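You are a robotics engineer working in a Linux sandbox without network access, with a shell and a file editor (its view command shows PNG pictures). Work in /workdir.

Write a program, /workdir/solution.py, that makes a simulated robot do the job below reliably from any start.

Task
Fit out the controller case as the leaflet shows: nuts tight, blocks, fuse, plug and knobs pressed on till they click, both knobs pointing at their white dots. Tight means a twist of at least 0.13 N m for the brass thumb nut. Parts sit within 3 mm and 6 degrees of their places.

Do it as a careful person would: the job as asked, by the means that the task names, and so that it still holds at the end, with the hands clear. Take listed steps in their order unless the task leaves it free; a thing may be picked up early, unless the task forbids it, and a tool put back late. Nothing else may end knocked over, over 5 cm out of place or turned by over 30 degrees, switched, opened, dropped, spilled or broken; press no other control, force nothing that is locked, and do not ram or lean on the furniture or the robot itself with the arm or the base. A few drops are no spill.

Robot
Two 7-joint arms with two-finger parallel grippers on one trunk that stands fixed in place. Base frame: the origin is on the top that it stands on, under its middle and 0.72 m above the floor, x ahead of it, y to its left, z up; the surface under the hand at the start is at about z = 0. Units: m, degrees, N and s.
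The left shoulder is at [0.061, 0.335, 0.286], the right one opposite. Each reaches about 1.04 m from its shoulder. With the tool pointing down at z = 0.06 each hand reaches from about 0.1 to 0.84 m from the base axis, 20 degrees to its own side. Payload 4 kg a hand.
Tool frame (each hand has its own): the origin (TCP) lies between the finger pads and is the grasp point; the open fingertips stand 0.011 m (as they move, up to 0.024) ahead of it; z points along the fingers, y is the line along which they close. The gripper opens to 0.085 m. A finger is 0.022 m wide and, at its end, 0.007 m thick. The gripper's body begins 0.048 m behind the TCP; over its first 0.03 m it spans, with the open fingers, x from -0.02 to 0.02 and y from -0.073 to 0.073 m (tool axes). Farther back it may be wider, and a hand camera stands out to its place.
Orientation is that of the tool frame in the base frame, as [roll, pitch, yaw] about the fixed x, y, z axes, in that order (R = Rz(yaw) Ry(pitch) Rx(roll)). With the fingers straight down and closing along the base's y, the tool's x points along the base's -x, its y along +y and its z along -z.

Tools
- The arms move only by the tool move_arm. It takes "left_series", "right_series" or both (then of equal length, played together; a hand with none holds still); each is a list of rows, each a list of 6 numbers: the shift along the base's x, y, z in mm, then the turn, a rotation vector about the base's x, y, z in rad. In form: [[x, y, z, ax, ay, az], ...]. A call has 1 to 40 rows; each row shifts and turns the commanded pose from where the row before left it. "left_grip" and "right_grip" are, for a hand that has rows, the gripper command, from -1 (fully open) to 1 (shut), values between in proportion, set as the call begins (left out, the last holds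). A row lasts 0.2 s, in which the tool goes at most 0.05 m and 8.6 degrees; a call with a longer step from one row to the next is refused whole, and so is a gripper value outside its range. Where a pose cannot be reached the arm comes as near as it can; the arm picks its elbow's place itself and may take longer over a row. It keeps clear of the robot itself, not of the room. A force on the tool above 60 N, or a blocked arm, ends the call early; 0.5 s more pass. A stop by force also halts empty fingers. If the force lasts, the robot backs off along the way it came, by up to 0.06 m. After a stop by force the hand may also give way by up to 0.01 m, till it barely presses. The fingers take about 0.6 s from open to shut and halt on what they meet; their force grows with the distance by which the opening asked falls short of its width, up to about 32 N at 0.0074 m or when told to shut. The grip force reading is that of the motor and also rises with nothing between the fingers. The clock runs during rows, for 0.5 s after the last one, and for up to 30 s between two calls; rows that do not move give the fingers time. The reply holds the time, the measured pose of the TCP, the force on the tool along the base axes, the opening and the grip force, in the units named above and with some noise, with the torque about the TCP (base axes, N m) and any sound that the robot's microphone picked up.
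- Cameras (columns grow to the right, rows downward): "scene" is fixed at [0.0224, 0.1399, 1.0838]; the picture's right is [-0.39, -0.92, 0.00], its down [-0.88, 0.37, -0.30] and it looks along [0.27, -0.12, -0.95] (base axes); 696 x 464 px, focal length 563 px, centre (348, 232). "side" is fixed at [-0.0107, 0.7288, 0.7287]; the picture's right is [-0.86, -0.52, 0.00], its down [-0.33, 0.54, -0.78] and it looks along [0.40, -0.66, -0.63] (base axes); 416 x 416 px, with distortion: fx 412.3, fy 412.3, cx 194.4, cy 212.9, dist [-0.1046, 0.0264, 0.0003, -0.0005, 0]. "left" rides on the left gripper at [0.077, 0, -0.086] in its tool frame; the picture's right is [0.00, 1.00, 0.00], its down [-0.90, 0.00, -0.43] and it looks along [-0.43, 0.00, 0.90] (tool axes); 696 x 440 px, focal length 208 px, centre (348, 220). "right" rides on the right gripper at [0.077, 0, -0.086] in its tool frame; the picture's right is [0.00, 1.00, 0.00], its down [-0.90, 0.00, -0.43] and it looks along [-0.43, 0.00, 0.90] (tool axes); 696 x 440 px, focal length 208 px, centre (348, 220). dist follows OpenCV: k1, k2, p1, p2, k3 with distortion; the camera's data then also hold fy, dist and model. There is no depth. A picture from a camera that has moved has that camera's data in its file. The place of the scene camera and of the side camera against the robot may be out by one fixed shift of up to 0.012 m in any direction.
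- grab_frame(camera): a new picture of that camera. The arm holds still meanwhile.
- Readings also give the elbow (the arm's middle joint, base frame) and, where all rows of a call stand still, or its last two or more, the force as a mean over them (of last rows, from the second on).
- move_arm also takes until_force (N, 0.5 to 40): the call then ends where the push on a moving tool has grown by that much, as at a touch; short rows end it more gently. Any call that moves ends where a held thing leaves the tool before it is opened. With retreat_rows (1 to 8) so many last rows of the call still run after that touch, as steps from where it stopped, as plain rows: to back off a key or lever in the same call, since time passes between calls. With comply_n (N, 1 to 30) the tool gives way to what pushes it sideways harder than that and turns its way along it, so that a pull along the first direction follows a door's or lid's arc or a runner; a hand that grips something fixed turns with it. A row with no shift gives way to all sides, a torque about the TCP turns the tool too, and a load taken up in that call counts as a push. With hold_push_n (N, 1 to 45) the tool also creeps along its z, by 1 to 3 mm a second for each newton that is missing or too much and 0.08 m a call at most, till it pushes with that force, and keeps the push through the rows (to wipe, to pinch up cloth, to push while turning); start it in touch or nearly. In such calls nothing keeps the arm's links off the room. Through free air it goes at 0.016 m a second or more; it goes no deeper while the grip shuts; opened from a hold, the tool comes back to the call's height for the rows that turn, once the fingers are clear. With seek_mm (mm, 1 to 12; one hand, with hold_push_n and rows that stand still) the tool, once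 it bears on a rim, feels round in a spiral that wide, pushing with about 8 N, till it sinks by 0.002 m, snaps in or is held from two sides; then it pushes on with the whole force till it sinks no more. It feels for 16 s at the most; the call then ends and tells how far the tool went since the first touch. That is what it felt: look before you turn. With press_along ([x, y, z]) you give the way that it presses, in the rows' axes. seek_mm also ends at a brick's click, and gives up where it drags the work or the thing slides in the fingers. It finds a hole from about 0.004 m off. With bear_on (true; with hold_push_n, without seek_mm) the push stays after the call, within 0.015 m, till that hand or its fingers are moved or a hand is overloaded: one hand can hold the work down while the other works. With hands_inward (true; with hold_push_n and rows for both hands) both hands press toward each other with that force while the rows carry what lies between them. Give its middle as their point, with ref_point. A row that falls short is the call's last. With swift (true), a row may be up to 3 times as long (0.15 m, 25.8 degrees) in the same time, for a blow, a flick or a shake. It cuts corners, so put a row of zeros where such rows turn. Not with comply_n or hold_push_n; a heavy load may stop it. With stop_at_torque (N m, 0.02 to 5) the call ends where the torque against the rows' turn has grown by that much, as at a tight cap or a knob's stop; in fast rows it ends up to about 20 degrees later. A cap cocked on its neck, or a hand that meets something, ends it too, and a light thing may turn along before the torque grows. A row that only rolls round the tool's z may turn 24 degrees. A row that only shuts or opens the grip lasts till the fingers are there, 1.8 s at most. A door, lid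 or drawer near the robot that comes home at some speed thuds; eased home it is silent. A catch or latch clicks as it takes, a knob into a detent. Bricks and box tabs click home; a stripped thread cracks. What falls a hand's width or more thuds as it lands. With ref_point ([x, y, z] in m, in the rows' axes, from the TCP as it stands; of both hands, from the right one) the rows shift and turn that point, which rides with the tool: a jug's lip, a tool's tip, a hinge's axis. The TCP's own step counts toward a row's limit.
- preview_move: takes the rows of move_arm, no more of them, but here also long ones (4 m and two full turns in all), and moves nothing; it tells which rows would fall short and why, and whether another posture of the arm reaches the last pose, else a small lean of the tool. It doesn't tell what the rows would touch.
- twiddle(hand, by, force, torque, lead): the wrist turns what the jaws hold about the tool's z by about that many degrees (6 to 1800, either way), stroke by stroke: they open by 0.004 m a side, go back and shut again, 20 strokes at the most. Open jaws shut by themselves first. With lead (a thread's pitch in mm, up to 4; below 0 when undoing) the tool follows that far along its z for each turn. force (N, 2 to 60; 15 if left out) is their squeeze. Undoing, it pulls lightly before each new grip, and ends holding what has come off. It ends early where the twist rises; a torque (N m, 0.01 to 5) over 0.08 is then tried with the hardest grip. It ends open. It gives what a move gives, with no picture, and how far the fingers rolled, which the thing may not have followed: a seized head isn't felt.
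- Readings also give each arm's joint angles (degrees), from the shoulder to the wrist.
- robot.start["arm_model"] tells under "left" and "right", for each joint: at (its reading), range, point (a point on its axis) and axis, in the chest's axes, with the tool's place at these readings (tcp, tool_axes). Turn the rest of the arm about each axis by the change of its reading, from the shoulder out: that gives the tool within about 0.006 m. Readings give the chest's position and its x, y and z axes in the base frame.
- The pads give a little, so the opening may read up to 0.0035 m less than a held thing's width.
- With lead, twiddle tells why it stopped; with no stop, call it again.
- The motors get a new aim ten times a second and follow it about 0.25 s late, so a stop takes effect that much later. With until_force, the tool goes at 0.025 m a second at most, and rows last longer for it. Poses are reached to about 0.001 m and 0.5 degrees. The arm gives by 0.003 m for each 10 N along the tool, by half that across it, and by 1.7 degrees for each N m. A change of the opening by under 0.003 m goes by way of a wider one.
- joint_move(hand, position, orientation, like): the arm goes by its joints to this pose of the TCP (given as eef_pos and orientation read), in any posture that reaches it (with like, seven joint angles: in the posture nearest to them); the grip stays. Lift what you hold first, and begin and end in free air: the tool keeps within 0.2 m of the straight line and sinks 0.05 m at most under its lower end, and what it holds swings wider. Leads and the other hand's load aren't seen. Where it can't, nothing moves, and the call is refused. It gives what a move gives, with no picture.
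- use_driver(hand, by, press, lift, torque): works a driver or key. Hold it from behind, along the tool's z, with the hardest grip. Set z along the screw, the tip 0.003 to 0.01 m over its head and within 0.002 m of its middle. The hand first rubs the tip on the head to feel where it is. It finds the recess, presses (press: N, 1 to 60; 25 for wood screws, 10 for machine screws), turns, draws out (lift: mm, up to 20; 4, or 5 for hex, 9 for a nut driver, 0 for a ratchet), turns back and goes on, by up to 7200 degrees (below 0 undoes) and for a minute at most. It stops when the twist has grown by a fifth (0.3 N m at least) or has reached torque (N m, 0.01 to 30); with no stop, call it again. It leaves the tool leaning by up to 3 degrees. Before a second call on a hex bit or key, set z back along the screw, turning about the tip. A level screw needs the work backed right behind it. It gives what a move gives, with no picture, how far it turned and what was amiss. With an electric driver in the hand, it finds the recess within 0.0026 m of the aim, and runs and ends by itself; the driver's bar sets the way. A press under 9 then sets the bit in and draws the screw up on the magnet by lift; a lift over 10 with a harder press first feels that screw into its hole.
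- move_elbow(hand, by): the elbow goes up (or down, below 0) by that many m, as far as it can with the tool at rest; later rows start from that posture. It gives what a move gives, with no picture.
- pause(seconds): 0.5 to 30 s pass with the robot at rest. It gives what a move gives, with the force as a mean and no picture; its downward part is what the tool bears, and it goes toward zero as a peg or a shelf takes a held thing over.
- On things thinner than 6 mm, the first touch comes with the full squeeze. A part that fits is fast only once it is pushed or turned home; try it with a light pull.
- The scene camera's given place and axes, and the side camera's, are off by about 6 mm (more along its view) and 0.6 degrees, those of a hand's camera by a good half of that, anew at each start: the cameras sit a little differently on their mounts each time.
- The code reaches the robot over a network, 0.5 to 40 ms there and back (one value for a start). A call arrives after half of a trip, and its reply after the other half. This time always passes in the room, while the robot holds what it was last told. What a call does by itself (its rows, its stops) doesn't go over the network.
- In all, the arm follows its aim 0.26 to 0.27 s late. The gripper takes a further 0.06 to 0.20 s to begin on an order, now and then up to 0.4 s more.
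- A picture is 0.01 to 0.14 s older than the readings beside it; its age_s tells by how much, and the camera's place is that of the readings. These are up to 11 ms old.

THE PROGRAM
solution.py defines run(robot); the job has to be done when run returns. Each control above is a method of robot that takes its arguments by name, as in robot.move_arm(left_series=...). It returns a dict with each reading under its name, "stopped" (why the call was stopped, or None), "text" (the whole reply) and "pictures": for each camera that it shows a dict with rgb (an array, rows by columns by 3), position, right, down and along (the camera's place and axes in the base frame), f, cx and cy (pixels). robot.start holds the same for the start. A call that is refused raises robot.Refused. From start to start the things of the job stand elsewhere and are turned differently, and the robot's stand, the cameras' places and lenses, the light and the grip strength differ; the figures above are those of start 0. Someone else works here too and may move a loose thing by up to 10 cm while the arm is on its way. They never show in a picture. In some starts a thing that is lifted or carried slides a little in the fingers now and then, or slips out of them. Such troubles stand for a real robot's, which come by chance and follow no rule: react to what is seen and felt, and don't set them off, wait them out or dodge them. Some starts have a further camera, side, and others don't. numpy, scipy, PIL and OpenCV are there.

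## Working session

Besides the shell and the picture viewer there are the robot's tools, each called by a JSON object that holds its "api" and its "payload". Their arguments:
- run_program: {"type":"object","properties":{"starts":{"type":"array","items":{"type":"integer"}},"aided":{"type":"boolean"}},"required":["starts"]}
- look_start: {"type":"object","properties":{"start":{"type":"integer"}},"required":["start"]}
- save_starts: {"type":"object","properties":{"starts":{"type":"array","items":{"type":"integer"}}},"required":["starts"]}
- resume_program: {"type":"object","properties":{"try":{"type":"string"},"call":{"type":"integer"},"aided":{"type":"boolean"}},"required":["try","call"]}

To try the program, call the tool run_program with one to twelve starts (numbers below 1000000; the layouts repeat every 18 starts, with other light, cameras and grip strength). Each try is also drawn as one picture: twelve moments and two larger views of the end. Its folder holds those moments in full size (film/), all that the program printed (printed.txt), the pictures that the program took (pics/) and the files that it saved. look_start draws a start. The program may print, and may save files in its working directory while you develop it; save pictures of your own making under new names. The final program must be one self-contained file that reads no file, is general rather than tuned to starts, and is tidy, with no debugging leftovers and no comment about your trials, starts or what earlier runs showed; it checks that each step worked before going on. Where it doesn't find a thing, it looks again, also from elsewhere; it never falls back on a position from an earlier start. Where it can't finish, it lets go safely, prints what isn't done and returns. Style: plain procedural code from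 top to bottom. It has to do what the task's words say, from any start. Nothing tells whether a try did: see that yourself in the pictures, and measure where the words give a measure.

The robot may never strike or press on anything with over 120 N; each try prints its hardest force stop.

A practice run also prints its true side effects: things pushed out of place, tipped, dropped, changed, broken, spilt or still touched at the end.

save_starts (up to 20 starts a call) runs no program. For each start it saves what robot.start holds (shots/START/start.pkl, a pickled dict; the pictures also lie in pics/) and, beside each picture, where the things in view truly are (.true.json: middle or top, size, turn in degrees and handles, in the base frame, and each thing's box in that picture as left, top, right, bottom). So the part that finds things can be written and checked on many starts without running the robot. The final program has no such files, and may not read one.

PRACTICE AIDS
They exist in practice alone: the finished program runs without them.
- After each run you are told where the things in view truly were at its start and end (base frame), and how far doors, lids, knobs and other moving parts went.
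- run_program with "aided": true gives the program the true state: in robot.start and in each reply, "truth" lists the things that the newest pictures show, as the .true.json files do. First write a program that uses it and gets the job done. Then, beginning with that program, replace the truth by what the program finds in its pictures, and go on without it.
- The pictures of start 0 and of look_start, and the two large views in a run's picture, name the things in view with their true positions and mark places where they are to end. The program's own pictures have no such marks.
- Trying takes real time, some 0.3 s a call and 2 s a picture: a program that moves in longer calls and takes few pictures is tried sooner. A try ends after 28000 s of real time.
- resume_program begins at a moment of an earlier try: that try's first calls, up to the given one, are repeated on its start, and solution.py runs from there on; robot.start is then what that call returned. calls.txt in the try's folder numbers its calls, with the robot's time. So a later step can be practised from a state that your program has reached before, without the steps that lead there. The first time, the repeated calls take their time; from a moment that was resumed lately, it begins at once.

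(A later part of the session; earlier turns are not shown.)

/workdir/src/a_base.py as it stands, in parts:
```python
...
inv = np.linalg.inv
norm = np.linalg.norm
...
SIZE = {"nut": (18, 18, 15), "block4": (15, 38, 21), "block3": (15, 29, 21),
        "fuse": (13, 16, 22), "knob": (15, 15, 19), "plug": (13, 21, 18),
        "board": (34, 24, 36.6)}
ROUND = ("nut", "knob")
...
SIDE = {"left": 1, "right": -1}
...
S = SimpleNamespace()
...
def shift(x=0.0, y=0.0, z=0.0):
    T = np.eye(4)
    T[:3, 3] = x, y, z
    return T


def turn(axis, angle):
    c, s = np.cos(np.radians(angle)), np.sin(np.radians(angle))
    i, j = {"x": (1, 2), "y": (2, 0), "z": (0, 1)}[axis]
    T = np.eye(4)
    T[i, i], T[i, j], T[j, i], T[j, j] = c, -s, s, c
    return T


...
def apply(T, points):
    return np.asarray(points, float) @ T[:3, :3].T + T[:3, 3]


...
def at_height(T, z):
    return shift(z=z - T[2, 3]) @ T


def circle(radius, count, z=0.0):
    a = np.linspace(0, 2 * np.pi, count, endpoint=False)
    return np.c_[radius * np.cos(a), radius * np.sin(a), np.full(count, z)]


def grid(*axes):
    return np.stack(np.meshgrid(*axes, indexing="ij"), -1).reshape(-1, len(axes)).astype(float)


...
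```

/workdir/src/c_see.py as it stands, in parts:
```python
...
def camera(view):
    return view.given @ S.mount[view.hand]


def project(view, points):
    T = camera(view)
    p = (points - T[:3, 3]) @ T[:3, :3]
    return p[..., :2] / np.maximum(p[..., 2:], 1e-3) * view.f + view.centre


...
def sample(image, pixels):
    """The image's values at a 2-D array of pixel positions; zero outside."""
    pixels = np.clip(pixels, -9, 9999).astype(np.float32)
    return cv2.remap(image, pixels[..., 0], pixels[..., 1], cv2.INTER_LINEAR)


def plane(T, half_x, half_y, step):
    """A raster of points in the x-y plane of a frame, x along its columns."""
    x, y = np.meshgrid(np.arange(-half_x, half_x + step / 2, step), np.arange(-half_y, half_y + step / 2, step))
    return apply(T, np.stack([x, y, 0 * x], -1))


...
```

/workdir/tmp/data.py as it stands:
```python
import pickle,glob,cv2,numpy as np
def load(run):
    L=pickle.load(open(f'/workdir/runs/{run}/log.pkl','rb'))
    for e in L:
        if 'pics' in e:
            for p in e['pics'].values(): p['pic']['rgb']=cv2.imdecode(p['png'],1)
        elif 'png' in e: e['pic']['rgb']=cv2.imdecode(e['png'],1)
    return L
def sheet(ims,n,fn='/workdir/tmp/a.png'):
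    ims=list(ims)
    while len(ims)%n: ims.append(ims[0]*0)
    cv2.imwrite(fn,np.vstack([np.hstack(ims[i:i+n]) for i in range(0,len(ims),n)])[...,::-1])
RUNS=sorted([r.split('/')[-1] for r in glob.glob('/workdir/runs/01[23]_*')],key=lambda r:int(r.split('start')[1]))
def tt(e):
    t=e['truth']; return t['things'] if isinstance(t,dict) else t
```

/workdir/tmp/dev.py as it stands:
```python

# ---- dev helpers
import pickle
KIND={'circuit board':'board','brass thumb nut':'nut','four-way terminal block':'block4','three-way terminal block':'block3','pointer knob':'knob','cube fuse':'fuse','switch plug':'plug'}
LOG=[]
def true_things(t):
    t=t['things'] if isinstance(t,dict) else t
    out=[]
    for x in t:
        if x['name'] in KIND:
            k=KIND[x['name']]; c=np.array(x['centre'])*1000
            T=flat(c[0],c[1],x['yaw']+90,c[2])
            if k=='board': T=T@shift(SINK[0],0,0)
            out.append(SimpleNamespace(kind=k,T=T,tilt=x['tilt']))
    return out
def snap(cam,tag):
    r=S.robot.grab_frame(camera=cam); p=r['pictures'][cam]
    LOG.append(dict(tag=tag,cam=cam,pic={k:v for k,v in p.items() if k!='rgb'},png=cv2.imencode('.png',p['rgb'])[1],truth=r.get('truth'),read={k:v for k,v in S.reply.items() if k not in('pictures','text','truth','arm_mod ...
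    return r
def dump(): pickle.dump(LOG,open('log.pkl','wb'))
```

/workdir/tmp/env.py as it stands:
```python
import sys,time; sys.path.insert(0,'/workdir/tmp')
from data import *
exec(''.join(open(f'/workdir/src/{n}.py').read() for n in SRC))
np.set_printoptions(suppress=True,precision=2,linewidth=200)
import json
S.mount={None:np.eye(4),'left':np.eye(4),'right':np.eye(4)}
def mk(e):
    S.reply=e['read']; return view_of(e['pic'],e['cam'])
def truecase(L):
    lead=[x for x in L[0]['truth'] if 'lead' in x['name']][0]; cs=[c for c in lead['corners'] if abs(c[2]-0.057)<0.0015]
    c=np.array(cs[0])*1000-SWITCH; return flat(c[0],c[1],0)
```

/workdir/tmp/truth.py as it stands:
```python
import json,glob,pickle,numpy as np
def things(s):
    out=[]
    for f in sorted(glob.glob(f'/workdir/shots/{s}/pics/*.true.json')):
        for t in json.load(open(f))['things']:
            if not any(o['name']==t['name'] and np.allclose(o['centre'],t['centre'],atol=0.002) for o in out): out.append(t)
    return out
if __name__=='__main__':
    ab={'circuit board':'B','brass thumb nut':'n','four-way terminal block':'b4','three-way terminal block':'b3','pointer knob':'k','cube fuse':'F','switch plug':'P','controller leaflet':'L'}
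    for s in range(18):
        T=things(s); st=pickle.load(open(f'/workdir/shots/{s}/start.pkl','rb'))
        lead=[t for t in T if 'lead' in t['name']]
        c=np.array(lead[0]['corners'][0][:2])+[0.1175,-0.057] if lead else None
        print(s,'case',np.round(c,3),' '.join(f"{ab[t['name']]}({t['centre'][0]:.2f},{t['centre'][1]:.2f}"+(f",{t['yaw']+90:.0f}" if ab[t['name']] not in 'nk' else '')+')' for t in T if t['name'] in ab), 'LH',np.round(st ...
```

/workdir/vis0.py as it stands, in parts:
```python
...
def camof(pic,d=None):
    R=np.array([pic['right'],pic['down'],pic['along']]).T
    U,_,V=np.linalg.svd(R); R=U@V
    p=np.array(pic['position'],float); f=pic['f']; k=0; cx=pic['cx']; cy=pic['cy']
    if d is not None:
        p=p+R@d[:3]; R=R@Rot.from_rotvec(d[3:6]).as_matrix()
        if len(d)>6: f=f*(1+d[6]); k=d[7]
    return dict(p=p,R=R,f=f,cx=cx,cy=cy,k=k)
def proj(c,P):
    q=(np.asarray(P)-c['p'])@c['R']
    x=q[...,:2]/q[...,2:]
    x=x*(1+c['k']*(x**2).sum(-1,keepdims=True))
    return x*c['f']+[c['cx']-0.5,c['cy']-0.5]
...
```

```bash
cd /workdir; cat > tmp/t_col.py <<'E'
SRC=['a_base','b_arm','c_see']
exec(open('/workdir/tmp/env.py').read())
exec(open('/workdir/tmp/dev.py').read())
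CAL=pickle.load(open('/workdir/tmp/cal.pkl','rb'))
st={}
for r in RUNS:
    L=load(r); W={'left':[],'right':[]}
    for h in W: S.mount[h]=CAL[r].get(h,np.eye(4))
    for e in L[1:]:
        if e['tag'][:4] not in('side','pre '): continue
        v=mk(e); k=e['tag'].split()[1]
        ts=[t for t in true_things(e['truth']) if t.kind==k and t.tilt<5]
        if not ts or k=='board': continue
        t=min(ts,key=lambda t:norm(t.T[:3,3]-v.given[:3,3]))
        ring=apply(shift(*t.T[:2,3]),circle(35,60)); w=np.median(sample(v.rgb,project(v,ring[None]))[0],0)
        W[v.hand].append([np.log(w[0]/w[1]),np.log(w[1]/w[2]),w[1]])
        sx,sy,sz=np.array(SIZE[k])/2; eye=apply(inv(t.T),v.given[:3,3])
        pts={}
        if k in ROUND:
            pts['top']=circle(6 if k=='nut' else 3.5,20,sz); d=eye[:2]/norm(eye[:2])
            if k=='nut': pts['hole']=circle(.5,4,sz)
            else: pts['ring']=circle(6.8,20,sz)
            if e['tag'][0]=='p': pts['side']=np.array([np.r_[(turn('z',a)[:2,:2]@d)*sx,1] for a in(-25,25)])
        else:
            pts['top']=grid([-sx+2.5,sx-2.5],[-3,0,3],[sz])
            if e['tag'][0]=='p': pts['side']=grid([-2,2],[np.sign(eye[1])*sy],[-3,-1])
        for n,p in pts.items():
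            c=np.median(sample(v.rgb,project(v,apply(t.T,p)[None]))[0],0)/w; m=c.mean()
            st.setdefault(k[:5]+' '+n,[]).append([m,(c[0]-c[1])/(m+.1),((c[0]+c[1])/2-c[2])/(m+.1)])
    print(r,*[f"{h} {np.mean(W[h],0)} sd {np.std(W[h],0)}" for h in W if W[h]])
for n,x in sorted(st.items()):
    print(n,len(x),'L',np.percentile(np.array(x)[:,0],[2,50,98]),'a',np.percentile(np.array(x)[:,1],[2,50,98]),'b',np.percentile(np.array(x)[:,2],[2,50,98]))
E
python tmp/t_col.py
```

```text
012_start1 right [  0.12   0.26 199.75] sd [ 0.02  0.01 21.43]
013_start2 left [  0.11   0.27 192.46] sd [ 0.01  0.02 13.32] right [  0.1    0.28 211.35] sd [0.   0.01 5.83]
013_start3 left [  0.13   0.3  180.75] sd [ 0.01  0.01 10.83] right [  0.13   0.29 186.36] sd [ 0.02  0.01 32.54]
013_start4 left [  0.05   0.16 180.36] sd [ 0.01  0.01 21.08] right [  0.08   0.22 174.67] sd [0.   0.   6.84]
013_start5 left [  0.14   0.24 176.52] sd [ 0.02  0.01 18.75] right [  0.14   0.25 164.5 ] sd [ 0.01  0.   10.13]
013_start6 left [  0.12   0.25 207.89] sd [ 0.02  0.01 16.75] right [  0.08   0.24 157.22] sd [ 0.01  0.   17.5 ]
012_start7 left [  0.1    0.16 194.27] sd [ 0.02  0.02 28.06] right [  0.12   0.27 184.16] sd [ 0.01  0.01 20.42]
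012_start8 left [  0.1    0.31 190.4 ] sd [ 0.02  0.01 14.43] right [  0.17   0.34 164.02] sd [ 0.02  0.01 16.95]
013_start9 left [  0.12   0.27 162.87] sd [ 0.01  0.01 19.07] right [  0.1    0.26 198.2 ] sd [ 0.01  0.01 15.49]
013_start10 left [  0.12   0.23 179.08] sd [ 0.02  0.03 22.79] right [  0.15   0.23 162.7 ] sd [ 0.02  0.01 44.61]
013_start11 left [  0.12   0.25 180.24] sd [ 0.02  0.01 17.46] right [  0.08   0.21 167.18] sd [ 0.02  0.02 20.7 ]
013_start12 left [  0.14   0.26 174.13] sd [0.01 0.01 9.88] right [  0.13   0.26 170.68] sd [ 0.02  0.   19.69]
013_start13 left [  0.16   0.31 203.57] sd [ 0.02  0.02 14.22] right [  0.12   0.3  185.05] sd [0.   0.02 0.64]
013_start14 left [  0.1    0.26 190.66] sd [ 0.01  0.02 17.62] right [  0.14   0.23 104.87] sd [0.   0.01 1.65]
012_start15 left [  0.12   0.26 175.27] sd [ 0.01  0.01 17.8 ] right [  0.12   0.26 176.31] sd [ 0.01  0.02 13.98]
013_start18 left [  0.15   0.31 182.6 ] sd [ 0.01  0.01 17.  ] right [  0.09   0.29 180.88] sd [ 0.01  0.01 19.82]
block side 44 L [0.32 0.45 0.75] a [-0.36 -0.21 -0.09] b [-0.13 -0.06 -0.01]
block top 135 L [0.71 0.91 1.12] a [-0.46 -0.38 -0.23] b [-0.17 -0.12 -0.08]
fuse side 9 L [0.42 0.62 0.75] a [0.28 0.41 0.5 ] b [-0.09 -0.08 -0.  ]
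fuse top 29 L [1.29 1.42 1.66] a [-0.13 -0.08 -0.05] b [-0.38 -0.29 -0.22]
knob ring 96 L [0.87 1.06 1.28] a [-0.09 -0.05 -0.  ] b [-0.26 -0.18 -0.04]
knob side 32 L [0.3  0.34 0.65] a [-0.07 -0.04 -0.  ] b [-0.2  -0.15 -0.09]
knob top 96 L [0.38 0.47 0.68] a [-0.09 -0.06 -0.03] b [-0.26 -0.22 -0.18]
nut hole 131 L [0.19 0.35 0.54] a [0.08 0.21 0.28] b [0.19 0.45 0.67]
nut side 44 L [0.44 0.51 0.7 ] a [0.04 0.12 0.17] b [0.04 0.22 0.35]
nut top 131 L [0.64 1.03 1.34] a [-0.13  0.01  0.14] b [-0.18  0.31  0.44]
plug side 13 L [0.45 0.53 1.09] a [-0.12 -0.04  0.01] b [-0.18 -0.1  -0.07]
plug top 41 L [1.24 1.4  1.65] a [-0.13 -0.09 -0.06] b [-0.35 -0.28 -0.2 ]
```

```bash
cd /workdir; python - <<'E'
import sys,glob,json; sys.path.insert(0,'tmp')
from data import *
from vis0 import camof,proj
from truth import things
T=things(0); ims=[]
for f in sorted(glob.glob('runs/003_start0/pics/*.json')):
    if 'true' in f: continue
    j=json.load(open(f)); im=cv2.imread(f.replace('.json','.png'))[...,::-1]
    if 'f' not in j: print(j); break
    c=camof(j)
    for t in T:
        if t['name'].split()[-1] not in ('nut','block','knob','fuse','plug'): continue
        d=np.array(t['centre'])-c['p']; z=d@c['R'][:,2]
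        if z<0.02: continue
        u=proj(c,t['centre']); el=np.degrees(np.arctan2(np.linalg.norm(d[:2]),-d[2]))
        if z<0.14 and el>38 and 30<u[0]<666 and 25<u[1]<245:
            w=int(0.026*208/z); ims.append((t['name'],z,cv2.resize(cv2.getRectSubPix(np.ascontiguousarray(im),(2*w,2*w),(float(u[0]),float(u[1]))),(280,280),interpolation=cv2.INTER_CUBIC)))
ims.sort(key=lambda x:x[:2]); print([(n[-5:],round(z,2)) for n,z,_ in ims])
sheet([i[2] for i in ims][:28],7)
E
```

```text
[('b nut', np.float64(0.12)), ('block', np.float64(0.14)), (' knob', np.float64(0.14)), (' plug', np.float64(0.12))]
```

View /workdir/tmp/a.png

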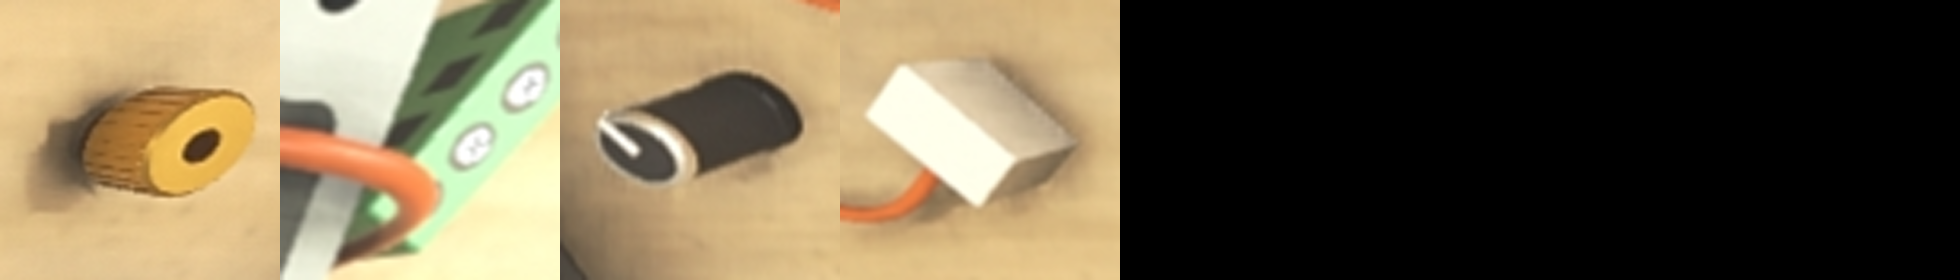

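```bash
cd /workdir; cat > tmp/t_tex.py <<'E'
SRC=['a_base','b_arm','c_see']
exec(open('/workdir/tmp/env.py').read())
exec(open('/workdir/tmp/dev.py').read())
CAL=pickle.load(open('/workdir/tmp/cal.pkl','rb'))
acc={}
for r in RUNS:
    L=load(r)
    for h in SIDE: S.mount[h]=CAL[r].get(h,np.eye(4))
    for e in L[1:]:
        v=mk(e); C=camera(v)
        for t in true_things(e['truth']):
            if t.kind=='board' or t.tilt>3: continue
            h=np.array(SIZE[t.kind])/2; T=at_height(t.T,h[2])
            z=apply(inv(C),T[:3,3])[2]
            if not 50<z<200: continue
            for n,F in (('top',shift(z=h[2])),('-x',shift(-h[0])@turn('z',-90)@turn('x',90)),('+x',shift(h[0])@turn('z',90)@turn('x',90)),('y',shift(y=h[1])@turn('z',180)@turn('x',90))):
                G=T@F; d=C[:3,3]-G[:3,3]
                if d@G[:3,2]/norm(d)<(0.8 if n=='top' else 0.45): continue
                px=project(v,plane(G,22,22,0.2))
                if sample(v.free,px).min()<1: continue
                acc.setdefault((t.kind,n),[]).append(sample(v.rgb,px))
ims=[]
for k in ('block4','block3','fuse','plug','knob','nut'):
    for n in ('top','-x','+x','y'):
        a=acc.get((k,n),[np.zeros((221,221,3))]); im=np.median(a,0)[::-1].astype(np.uint8); im=cv2.resize(im,None,fx=1.5,fy=1.5)
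        for i in range(-20,21,5):
            p=int(round((i+22)*7.5)); im[:6,p]=0; im[p,:6]=0; im[-6:,p]=0; im[p,-6:]=0
        cv2.putText(im,f'{k} {n} {len(a)}',(10,22),0,0.6,(255,0,0),2); ims.append(im)
sheet(np.array(ims).reshape(6,4,*ims[0].shape).transpose(1,0,2,3,4).reshape(24,*ims[0].shape),6)
E
python tmp/t_tex.py
```

```text
(no output)
```

View /workdir/tmp/a.png

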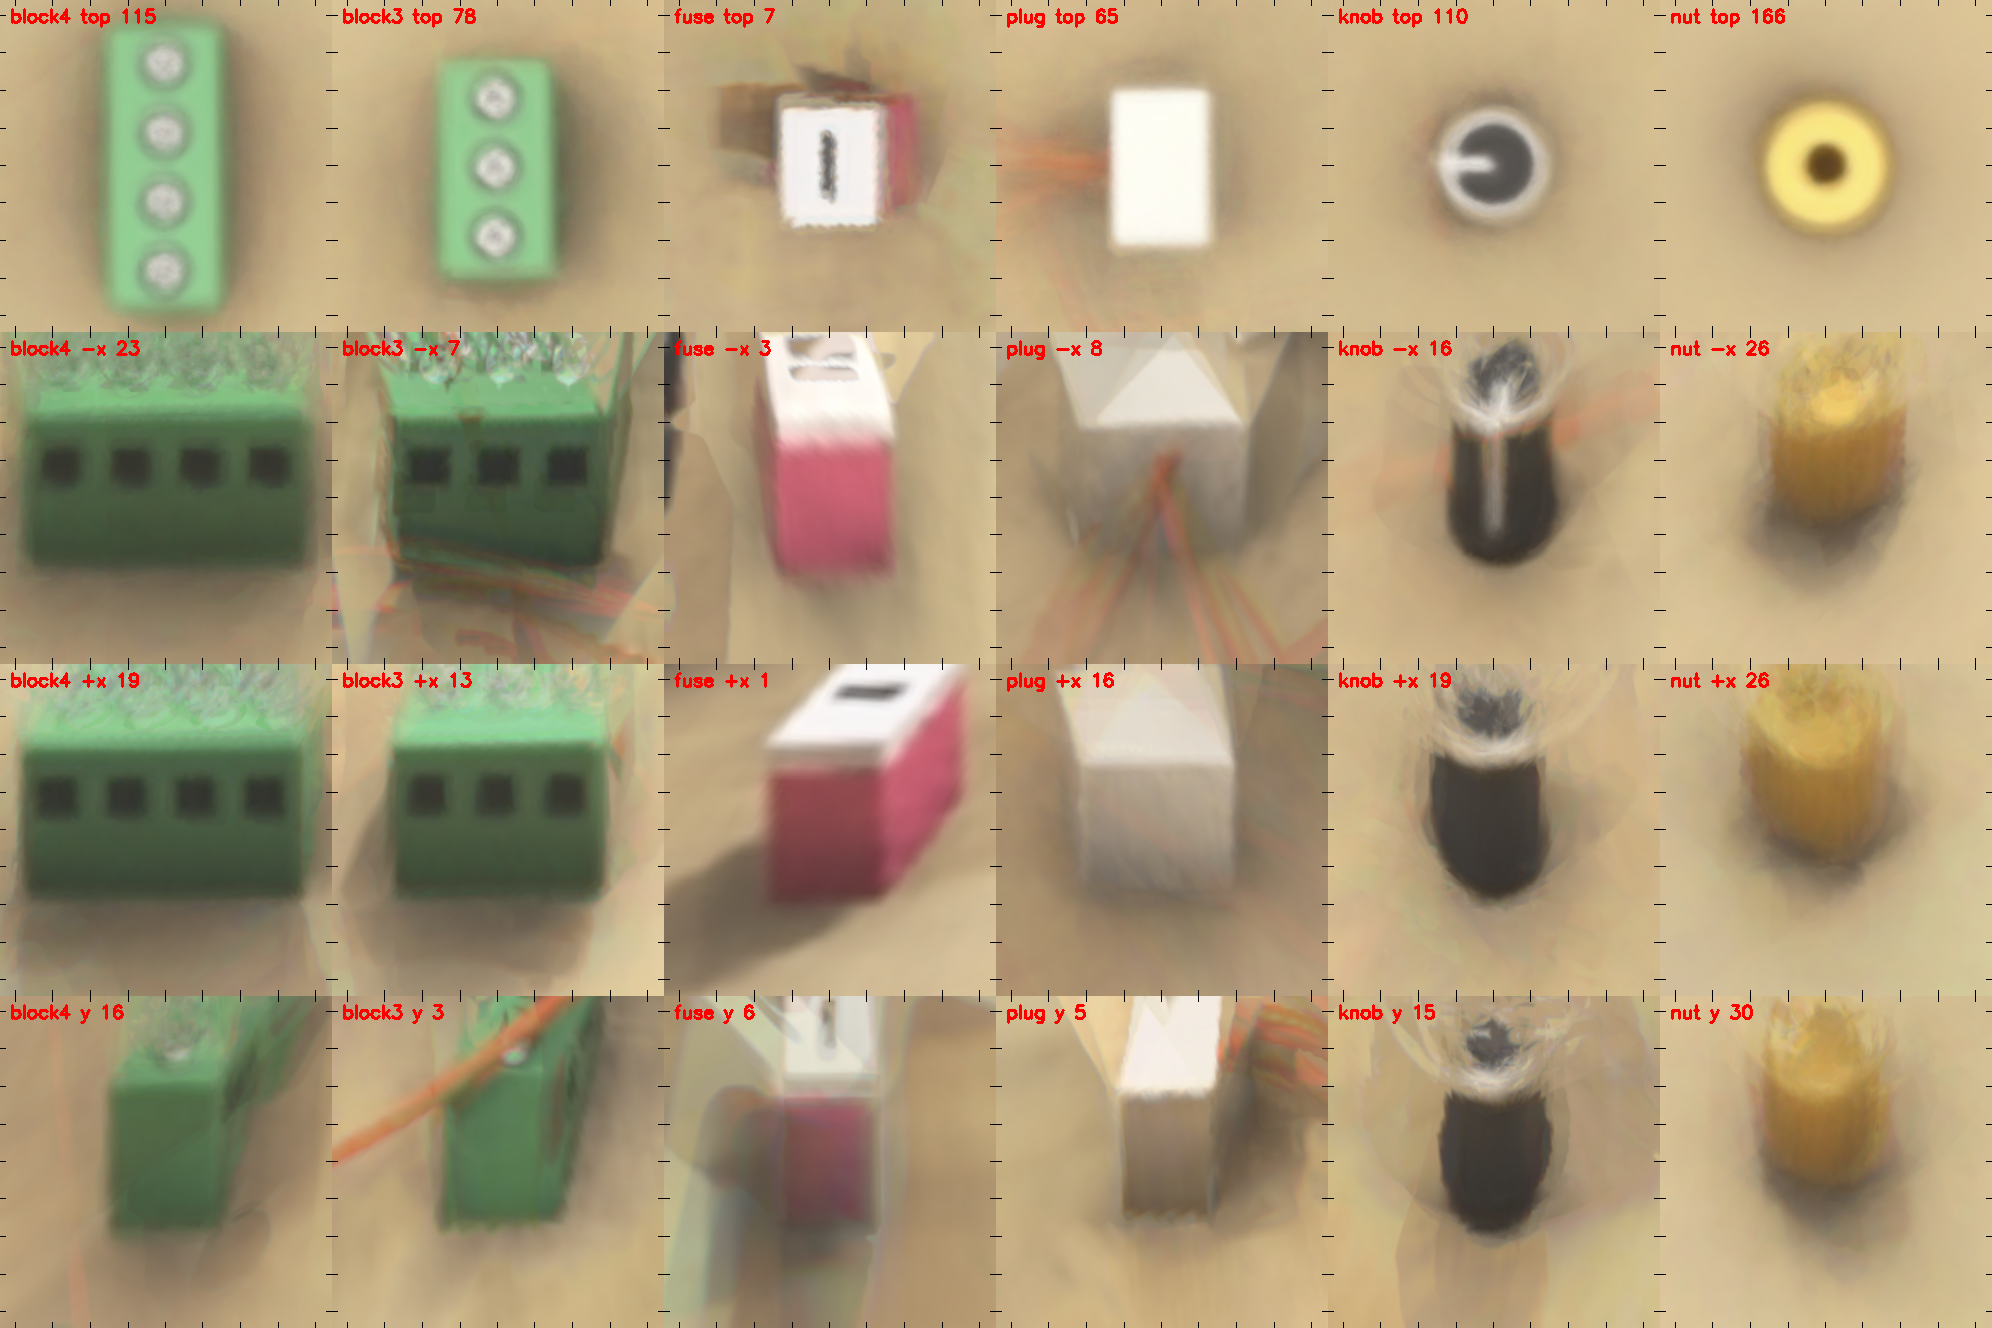

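```bash
cd /workdir; ls; ls src tmp; wc -l src/*; cat src/a_base.py src/b_arm.py
```

```text
__pycache__
lib0.py
pics
runs
shots
solution.py
src
start0
t1.py
t2.py
t3.py
t4.py
t5.py
t6.py
t7.py
t8.py
t9.py
tmp
vis0.py
src:
a_base.py
b_arm.py
c_look.py
c_see.py

tmp:
a.png
b.png
board0.npy
cal.pkl
case0.npy
collect.py
d_right0.npy
data.py
dev.py
env.py
fake.py
log.pkl
scenes0.png
scenes1.png
scenes2.png
t_cal.py
t_cal2.py
t_cal3.py
t_case.py
t_col.py
t_ik.py
t_tex.py
truth.py
x1.py
  101 src/a_base.py
  244 src/b_arm.py
   22 src/c_look.py
  134 src/c_see.py
  501 total
"""Fit out the controller case: board, nuts, terminal blocks, fuse, knobs and plug.

Lengths are in mm, angles in degrees, and poses are 4 x 4 matrices in the base frame.
"""
import itertools
from types import SimpleNamespace

import cv2
import numpy as np
from scipy.optimize import least_squares, minimize
from scipy.spatial.transform import Rotation

inv = np.linalg.inv
norm = np.linalg.norm

# The case: origin on the bench under its middle, x away from the cable glands.
RIM = 78.0
CASE_HOLES = np.array([[x, y, RIM] for x in (-128.2, 128.2) for y in (-79.1, 79.1)])
SWITCH = np.array([-117.5, 57.0, 57.0])
BOARD_SEAT = (10.0, 0.0, 34.0)

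# The board: origin in the middle of its upper face, x away from the green headers.
RINGS = np.array([[-40.0, y, 0] for y in (-45, 0, 45)])
DOTS = np.array([[57.5, -50, 0], [7.5, -50, 0]])
SINK = (12.0, 0.0, 15.2)

# Loose parts: origin in the middle; wire openings, pointer and lead face -x.
SIZE = {"nut": (18, 18, 15), "block4": (15, 38, 21), "block3": (15, 29, 21),
        "fuse": (13, 16, 22), "knob": (15, 15, 19), "plug": (13, 21, 18),
        "board": (34, 24, 36.6)}
ROUND = ("nut", "knob")

# The leaflet's steps after the board: part and the place of its middle on the board.
STEPS = [("nut", (-40, 0, 7.5)), ("nut", (-40, -45, 7.5)), ("nut", (-40, 45, 7.5)),
         ("block4", (-81, -52, 10.5)), ("block3", (-81, 0, 10.5)), ("block4", (-81, 52, 10.5)),
         ("fuse", (72, 0, 11)), ("knob", (72, -50, 16)), ("knob", (22, -50, 16)),
         ("plug", (66, 48, 9))]

SIDE = {"left": 1, "right": -1}
HOVER = 140.0

S = SimpleNamespace()


class Trouble(Exception):
    """An attempt went wrong; the step may be tried again."""


# ---------------------------------------------------------------- geometry

def shift(x=0.0, y=0.0, z=0.0):
    T = np.eye(4)
    T[:3, 3] = x, y, z
    return T


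def turn(axis, angle):
    c, s = np.cos(np.radians(angle)), np.sin(np.radians(angle))
    i, j = {"x": (1, 2), "y": (2, 0), "z": (0, 1)}[axis]
    T = np.eye(4)
    T[i, i], T[i, j], T[j, i], T[j, j] = c, -s, s, c
    return T


def flat(x, y, yaw, z=0.0):
    return shift(x, y, z) @ turn("z", yaw)


def nudge(v):
    """The pose of a shift v[:3] and a rotation vector v[3:]."""
    T = shift(*v[:3])
    T[:3, :3] = Rotation.from_rotvec(v[3:6], degrees=True).as_matrix()
    return T


def apply(T, points):
    return np.asarray(points, float) @ T[:3, :3].T + T[:3, 3]


def heading(v):
    return np.degrees(np.arctan2(v[1], v[0]))


def wrap(angle):
    return (angle + 180) % 360 - 180


def at_height(T, z):
    return shift(z=z - T[2, 3]) @ T


def circle(radius, count, z=0.0):
    a = np.linspace(0, 2 * np.pi, count, endpoint=False)
    return np.c_[radius * np.cos(a), radius * np.sin(a), np.full(count, z)]


def grid(*axes):
    return np.stack(np.meshgrid(*axes, indexing="ij"), -1).reshape(-1, len(axes)).astype(float)


DOWN = turn("y", 180)


# ---------------------------------------------------------------- arm model

UPPER, FORE, WRIST = 420.8, 314.3, 309.5
LOW = np.array([-170, -120, -170, 8, -170, 12, -168])
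HIGH = np.array([170, 120, 170, 143.5, 170, 114, 168])


def shoulder(hand):
    return np.array([60.0, 330.0 * SIDE[hand], 286.0])


def solve(hand, T):
    """Joint angles for a tool pose with the elbow up, or None."""
    s = SIDE[hand]
    w = T[:3, 3] - WRIST * T[:3, 2] - shoulder(hand)
    d = norm(w)
    if not abs(UPPER - FORE) < d < UPPER + FORE:
        return None
    q4 = np.degrees(np.arccos((d * d - UPPER ** 2 - FORE ** 2) / (2 * UPPER * FORE)))
    q2 = np.degrees(np.arccos(w[2] / d) - np.arccos((UPPER ** 2 + d * d - FORE ** 2) / (2 * UPPER * d)))
    W = turn("y", -q2 - q4) @ turn("z", -heading(w)) @ T @ turn("z", 180)
    q5 = heading(W[:2, 2])
    W = turn("z", -q5) @ W
    q6 = heading((W[2, 2], W[0, 2]))
    q = np.array([-s * heading(w), q2, 0, q4, s * q5, q6, s * heading((W[1, 1], W[1, 0]))])
    return q if (q >= LOW).all() and (q <= HIGH).all() else None


def links(hand, q):
    """Elbow, wrist and tool pose at these joint angles."""
    s = SIDE[hand]
    E = shift(*shoulder(hand)) @ turn("z", -s * q[0]) @ turn("y", q[1]) @ shift(z=UPPER)
    W = E @ turn("z", s * q[2]) @ turn("y", q[3]) @ shift(z=FORE)
    T = W @ turn("z", s * q[4]) @ turn("y", q[5]) @ turn("z", s * q[6] + 180) @ shift(z=WRIST)
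    return E[:3, 3], W[:3, 3], T


def gripper(gap):
    """Balls (x, y, z, radius) in the tool frame that outline the hand at this opening."""
    g = gap / 2
    rows = [(24, g + 7, 11), (17, g + 7, 11), (16, g + 14, 11), (6, g + 14, 11), (-4, g + 14, 11),
            (-14, g + 14, 11), (-21, g + 30, 19), (-36, g * 0.7 + 42, 19), (-52, g * 0.4 + 55, 19),
            (-70, 66, 19)]
    balls = [(a * half, b * y, z, 0) for z, outer, half in rows for y in (g, outer)
             for a in (-1, 0, 1) for b in (-1, 1)]
    balls += [(0, 0, -85, 40), (77, 0, -92, 26), (-36, 0, -100, 26), (52, 22, -150, 38), (52, -22, -150, 38)]
    balls += [(0, 0, -z, 46) for z in (125, 165, 205, 245, 285)]
    return np.array(balls, float)


def box(T, low, high, upright_cylinder=False):
    low, high = np.array(low, float), np.array(high, float)
    return inv(T @ shift(*(low + high) / 2)), (high - low) / 2, upright_cylinder


def part_box(kind, T):
    half = np.array(SIZE[kind]) / 2
    return box(T, -half, half, kind in ROUND)


def outline(kind):
    """Balls in a part's own frame that outline it."""
    if kind == "board":
        points = grid(np.linspace(-101, 101, 9), np.linspace(-77, 77, 7), [-3]) - SINK
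    elif kind in ROUND:
        points = np.vstack([circle(SIZE[kind][0] / 2, 8, z * SIZE[kind][2] / 2) for z in (-1, 1)])
    else:
        points = grid(*[(-h / 2, h / 2) for h in SIZE[kind]])
    return np.c_[points, np.zeros(len(points))]


def obstacles(hand, but=None):
    """Boxes for all that this hand has to keep off, leaving out one thing."""
    eye = np.eye(4)
    found = [box(eye, (-100, -26, 0), (62, 26, 102)), box(eye, (-47, -47, 0), (47, 47, 45), True),
             box(shift(-5, 0, 100) @ turn("y", -14), (-22, -22, 0), (22, 22, 900), True)]
    for name in SIDE:
        found.append(box(shift(*shoulder(name)), (-48, -48, -286), (48, 48, -90), True))
        found.append(box(shift(*shoulder(name)), (-68, -68, -90), (68, 68, 60), True))
    other = "left" if hand == "right" else "right"
    elbow, wrist, tool = links(other, joints(other))
    for a, b, r in ((shoulder(other), elbow, 65), (elbow, wrist, 60), (wrist, tool[:3, 3], 95)):
        along = flat(*a[:2], heading(b - a), a[2]) @ turn("y", heading(((b - a)[2], norm((b - a)[:2]))))
        found.append(box(along, (-r, -r, -50), (r, r, norm(b - a) + 30), True))
    if S.case is not None:
        for s in (-1, 1):
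            found.append(box(S.case @ shift(y=87 * s), (-140, -3, 0), (140, 3, RIM)))
            found.append(box(S.case @ shift(x=136.5 * s), (-3, -90, 0), (3, 90, RIM)))
            fence = max(560, max(s * apply(inv(S.case), shoulder(name))[1] for name in SIDE) + 220)
            found.append(box(S.case @ shift(y=s * (fence + 300)), (-2000, -300, 0), (2000, 300, 2000)))
        found.append(box(S.case, (450, -2000, 0), (900, 2000, 2000)))
        found.append(box(S.case, (-180, -75, 0), (-140, 80, 66)))
        found.append(box(S.case, (-134, 48, 0), (-108, 84, 60)))
    if S.leaflet is not None:
        found.append(box(S.leaflet @ turn("y", 27), (0, -212, -20), (150, 212, 300)))
    for thing in S.things + S.fitted:
        if thing is but:
            continue
        found.append(part_box(thing.kind, thing.T))
        if thing.kind == "board":
            B = thing.T @ inv(shift(*SINK))
            found += [box(B, (-102, -78, -30), (102, 78, 1)), box(B, (-1, 30, 0), (23, 69, 33))]
    return [np.array(column) for column in zip(*found)]


def distance(balls, boxes):
    """The least distance between any of the balls and any of the boxes."""
    frames, half, cylinder = boxes
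    p = np.abs(balls[:, :3] @ frames[:, :3, :3].transpose(0, 2, 1) + frames[:, None, :3, 3])
    p[cylinder, :, 0] = np.hypot(p[cylinder, :, 0], p[cylinder, :, 1])
    p[cylinder, :, 1] = 0
    p -= half[:, None]
    return (norm(np.maximum(p, 0), axis=2) + np.minimum(p.max(2), 0) - balls[:, 3]).min()


def carried(T, balls):
    return np.c_[apply(T, balls[:, :3]), balls[:, 3]]


def clearance(hand, q, balls, boxes):
    """The room left round the hand and forearm; thick parts count with a margin."""
    elbow, wrist, tool = links(hand, q)
    forearm = np.c_[np.linspace(elbow, wrist, 6), np.full(6, 52)]
    balls = np.vstack([carried(tool, balls), forearm])
    balls[balls[:, 3] > 0, 3] += 6
    return min(distance(balls, boxes), (balls[:, 2] - balls[:, 3]).min() + 10)


# ---------------------------------------------------------------- moving

def act(name, **arguments):
    try:
        S.reply = getattr(S.robot, name)(**arguments)
    except S.robot.Refused as refusal:
        raise Trouble(f"{name} was refused: {refusal}")
    S.clicked = S.clicked or any(line.startswith("heard") and ("snap" in line or "click" in line)
                                 for line in S.reply["text"].splitlines())
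    return S.reply["stopped"]


def where(hand):
    T = shift(*np.array(S.reply[hand + "_eef_pos"]) * 1000)
    T[:3, :3] = Rotation.from_euler("xyz", S.reply[hand + "_orientation"], degrees=True).as_matrix()
    return T


def joints(hand):
    return np.array(S.reply[hand + "_joint angles"])


def opening(hand):
    return S.reply[hand + "_finger_gap"] * 1000


def rows(hand, series, **options):
    """Play rows, and keep track of the commanded pose."""
    stopped = act("move_arm", **{hand + "_series": np.array(series, float).tolist()}, **options)
    if stopped or options.get("hold_push_n"):
        S.aim[hand] = where(hand)
    else:
        for row in series:
            S.aim[hand][:3, 3] += row[:3]
            S.aim[hand][:3, :3] = Rotation.from_rotvec(row[3:]).as_matrix() @ S.aim[hand][:3, :3]
    return stopped


def slide(hand, by, step=20.0, **options):
    count = min(40, max(1, int(np.ceil(norm(by) / step))))
    return rows(hand, [np.r_[np.array(by) / count, 0, 0, 0]] * count, **options)


def grip(hand, gap):
    rows(hand, [np.zeros(6)], **{hand + "_grip": float(np.clip(1 - gap / 42.5, -1, 1))})


def swing(hand, q):
    """Go by the joints to this posture."""
    T = links(hand, q)[2]
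    stopped = act("joint_move", hand=hand, position=(T[:3, 3] / 1000).tolist(), like=q.tolist(),
                  orientation=Rotation.from_matrix(T[:3, :3]).as_euler("xyz", degrees=True).tolist())
    S.aim[hand] = where(hand) if stopped else T
    if stopped:
        raise Trouble(f"the {hand} arm was stopped: {stopped}")


def step_to(hand, T):
    q = solve(hand, T)
    if q is None:
        raise Trouble(f"a pose is beyond the {hand} arm")
    swing(hand, q)


def route(hand, start, goal, balls, boxes):
    """Postures that lead clear of everything from start to goal, or None."""
    up = np.array([0, -1, 0, 0, 0, 0.5, 0])
    need = min(15, clearance(hand, start, balls, boxes) - 2, clearance(hand, goal, balls, boxes) - 2)
    middle = (start + goal) / 2
    for via in ([], [middle + 8 * up], [middle + 20 * up], [start + 15 * up, goal + 15 * up],
                [start + 30 * up, goal + 30 * up]):
        stops = [start] + via + [goal]
        if all(clearance(hand, q, balls, boxes) >= need for a, b in zip(stops, stops[1:])
               for q in np.linspace(a, b, 3 + int(np.abs(b - a).max() / 5))):
            return stops[1:]
    return None


def travel(hand, T, load=None):
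    """Go through free air to T; load is the thing in the hand."""
    balls = gripper(opening(hand))
    if load is not None:
        balls = np.vstack([balls, carried(load.grasp, outline(load.kind))])
    goal = solve(hand, T)
    stops = None if goal is None else route(hand, joints(hand), goal, balls, obstacles(hand, load))
    if stops is None:
        raise Trouble(f"no free way for the {hand} arm")
    for q in stops:
        swing(hand, q)


def rise(hand):
    height = where(hand)[2, 3]
    if height < HOVER - 5:
        slide(hand, (0, 0, HOVER - height))


def park(hand):
    """Fold the arm up beside its base, as far outward as there is room."""
    rise(hand)
    boxes, roll = obstacles(hand), np.clip(joints(hand)[6], -160, 160)
    for outward in (60, 45, 30, 15, 0):
        q = np.array([-outward, 5, 0, 112, 0, 63, roll])
        if clearance(hand, q, gripper(85), boxes) > 10:
            if np.abs(q - joints(hand)).max() > 3:
                travel(hand, links(hand, q)[2])
            return


def take_turn(hand):
    """Let this arm work, with the other one out of its way."""
    if S.working != hand:
        park("left" if hand == "right" else "right")
        S.working = hand
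```

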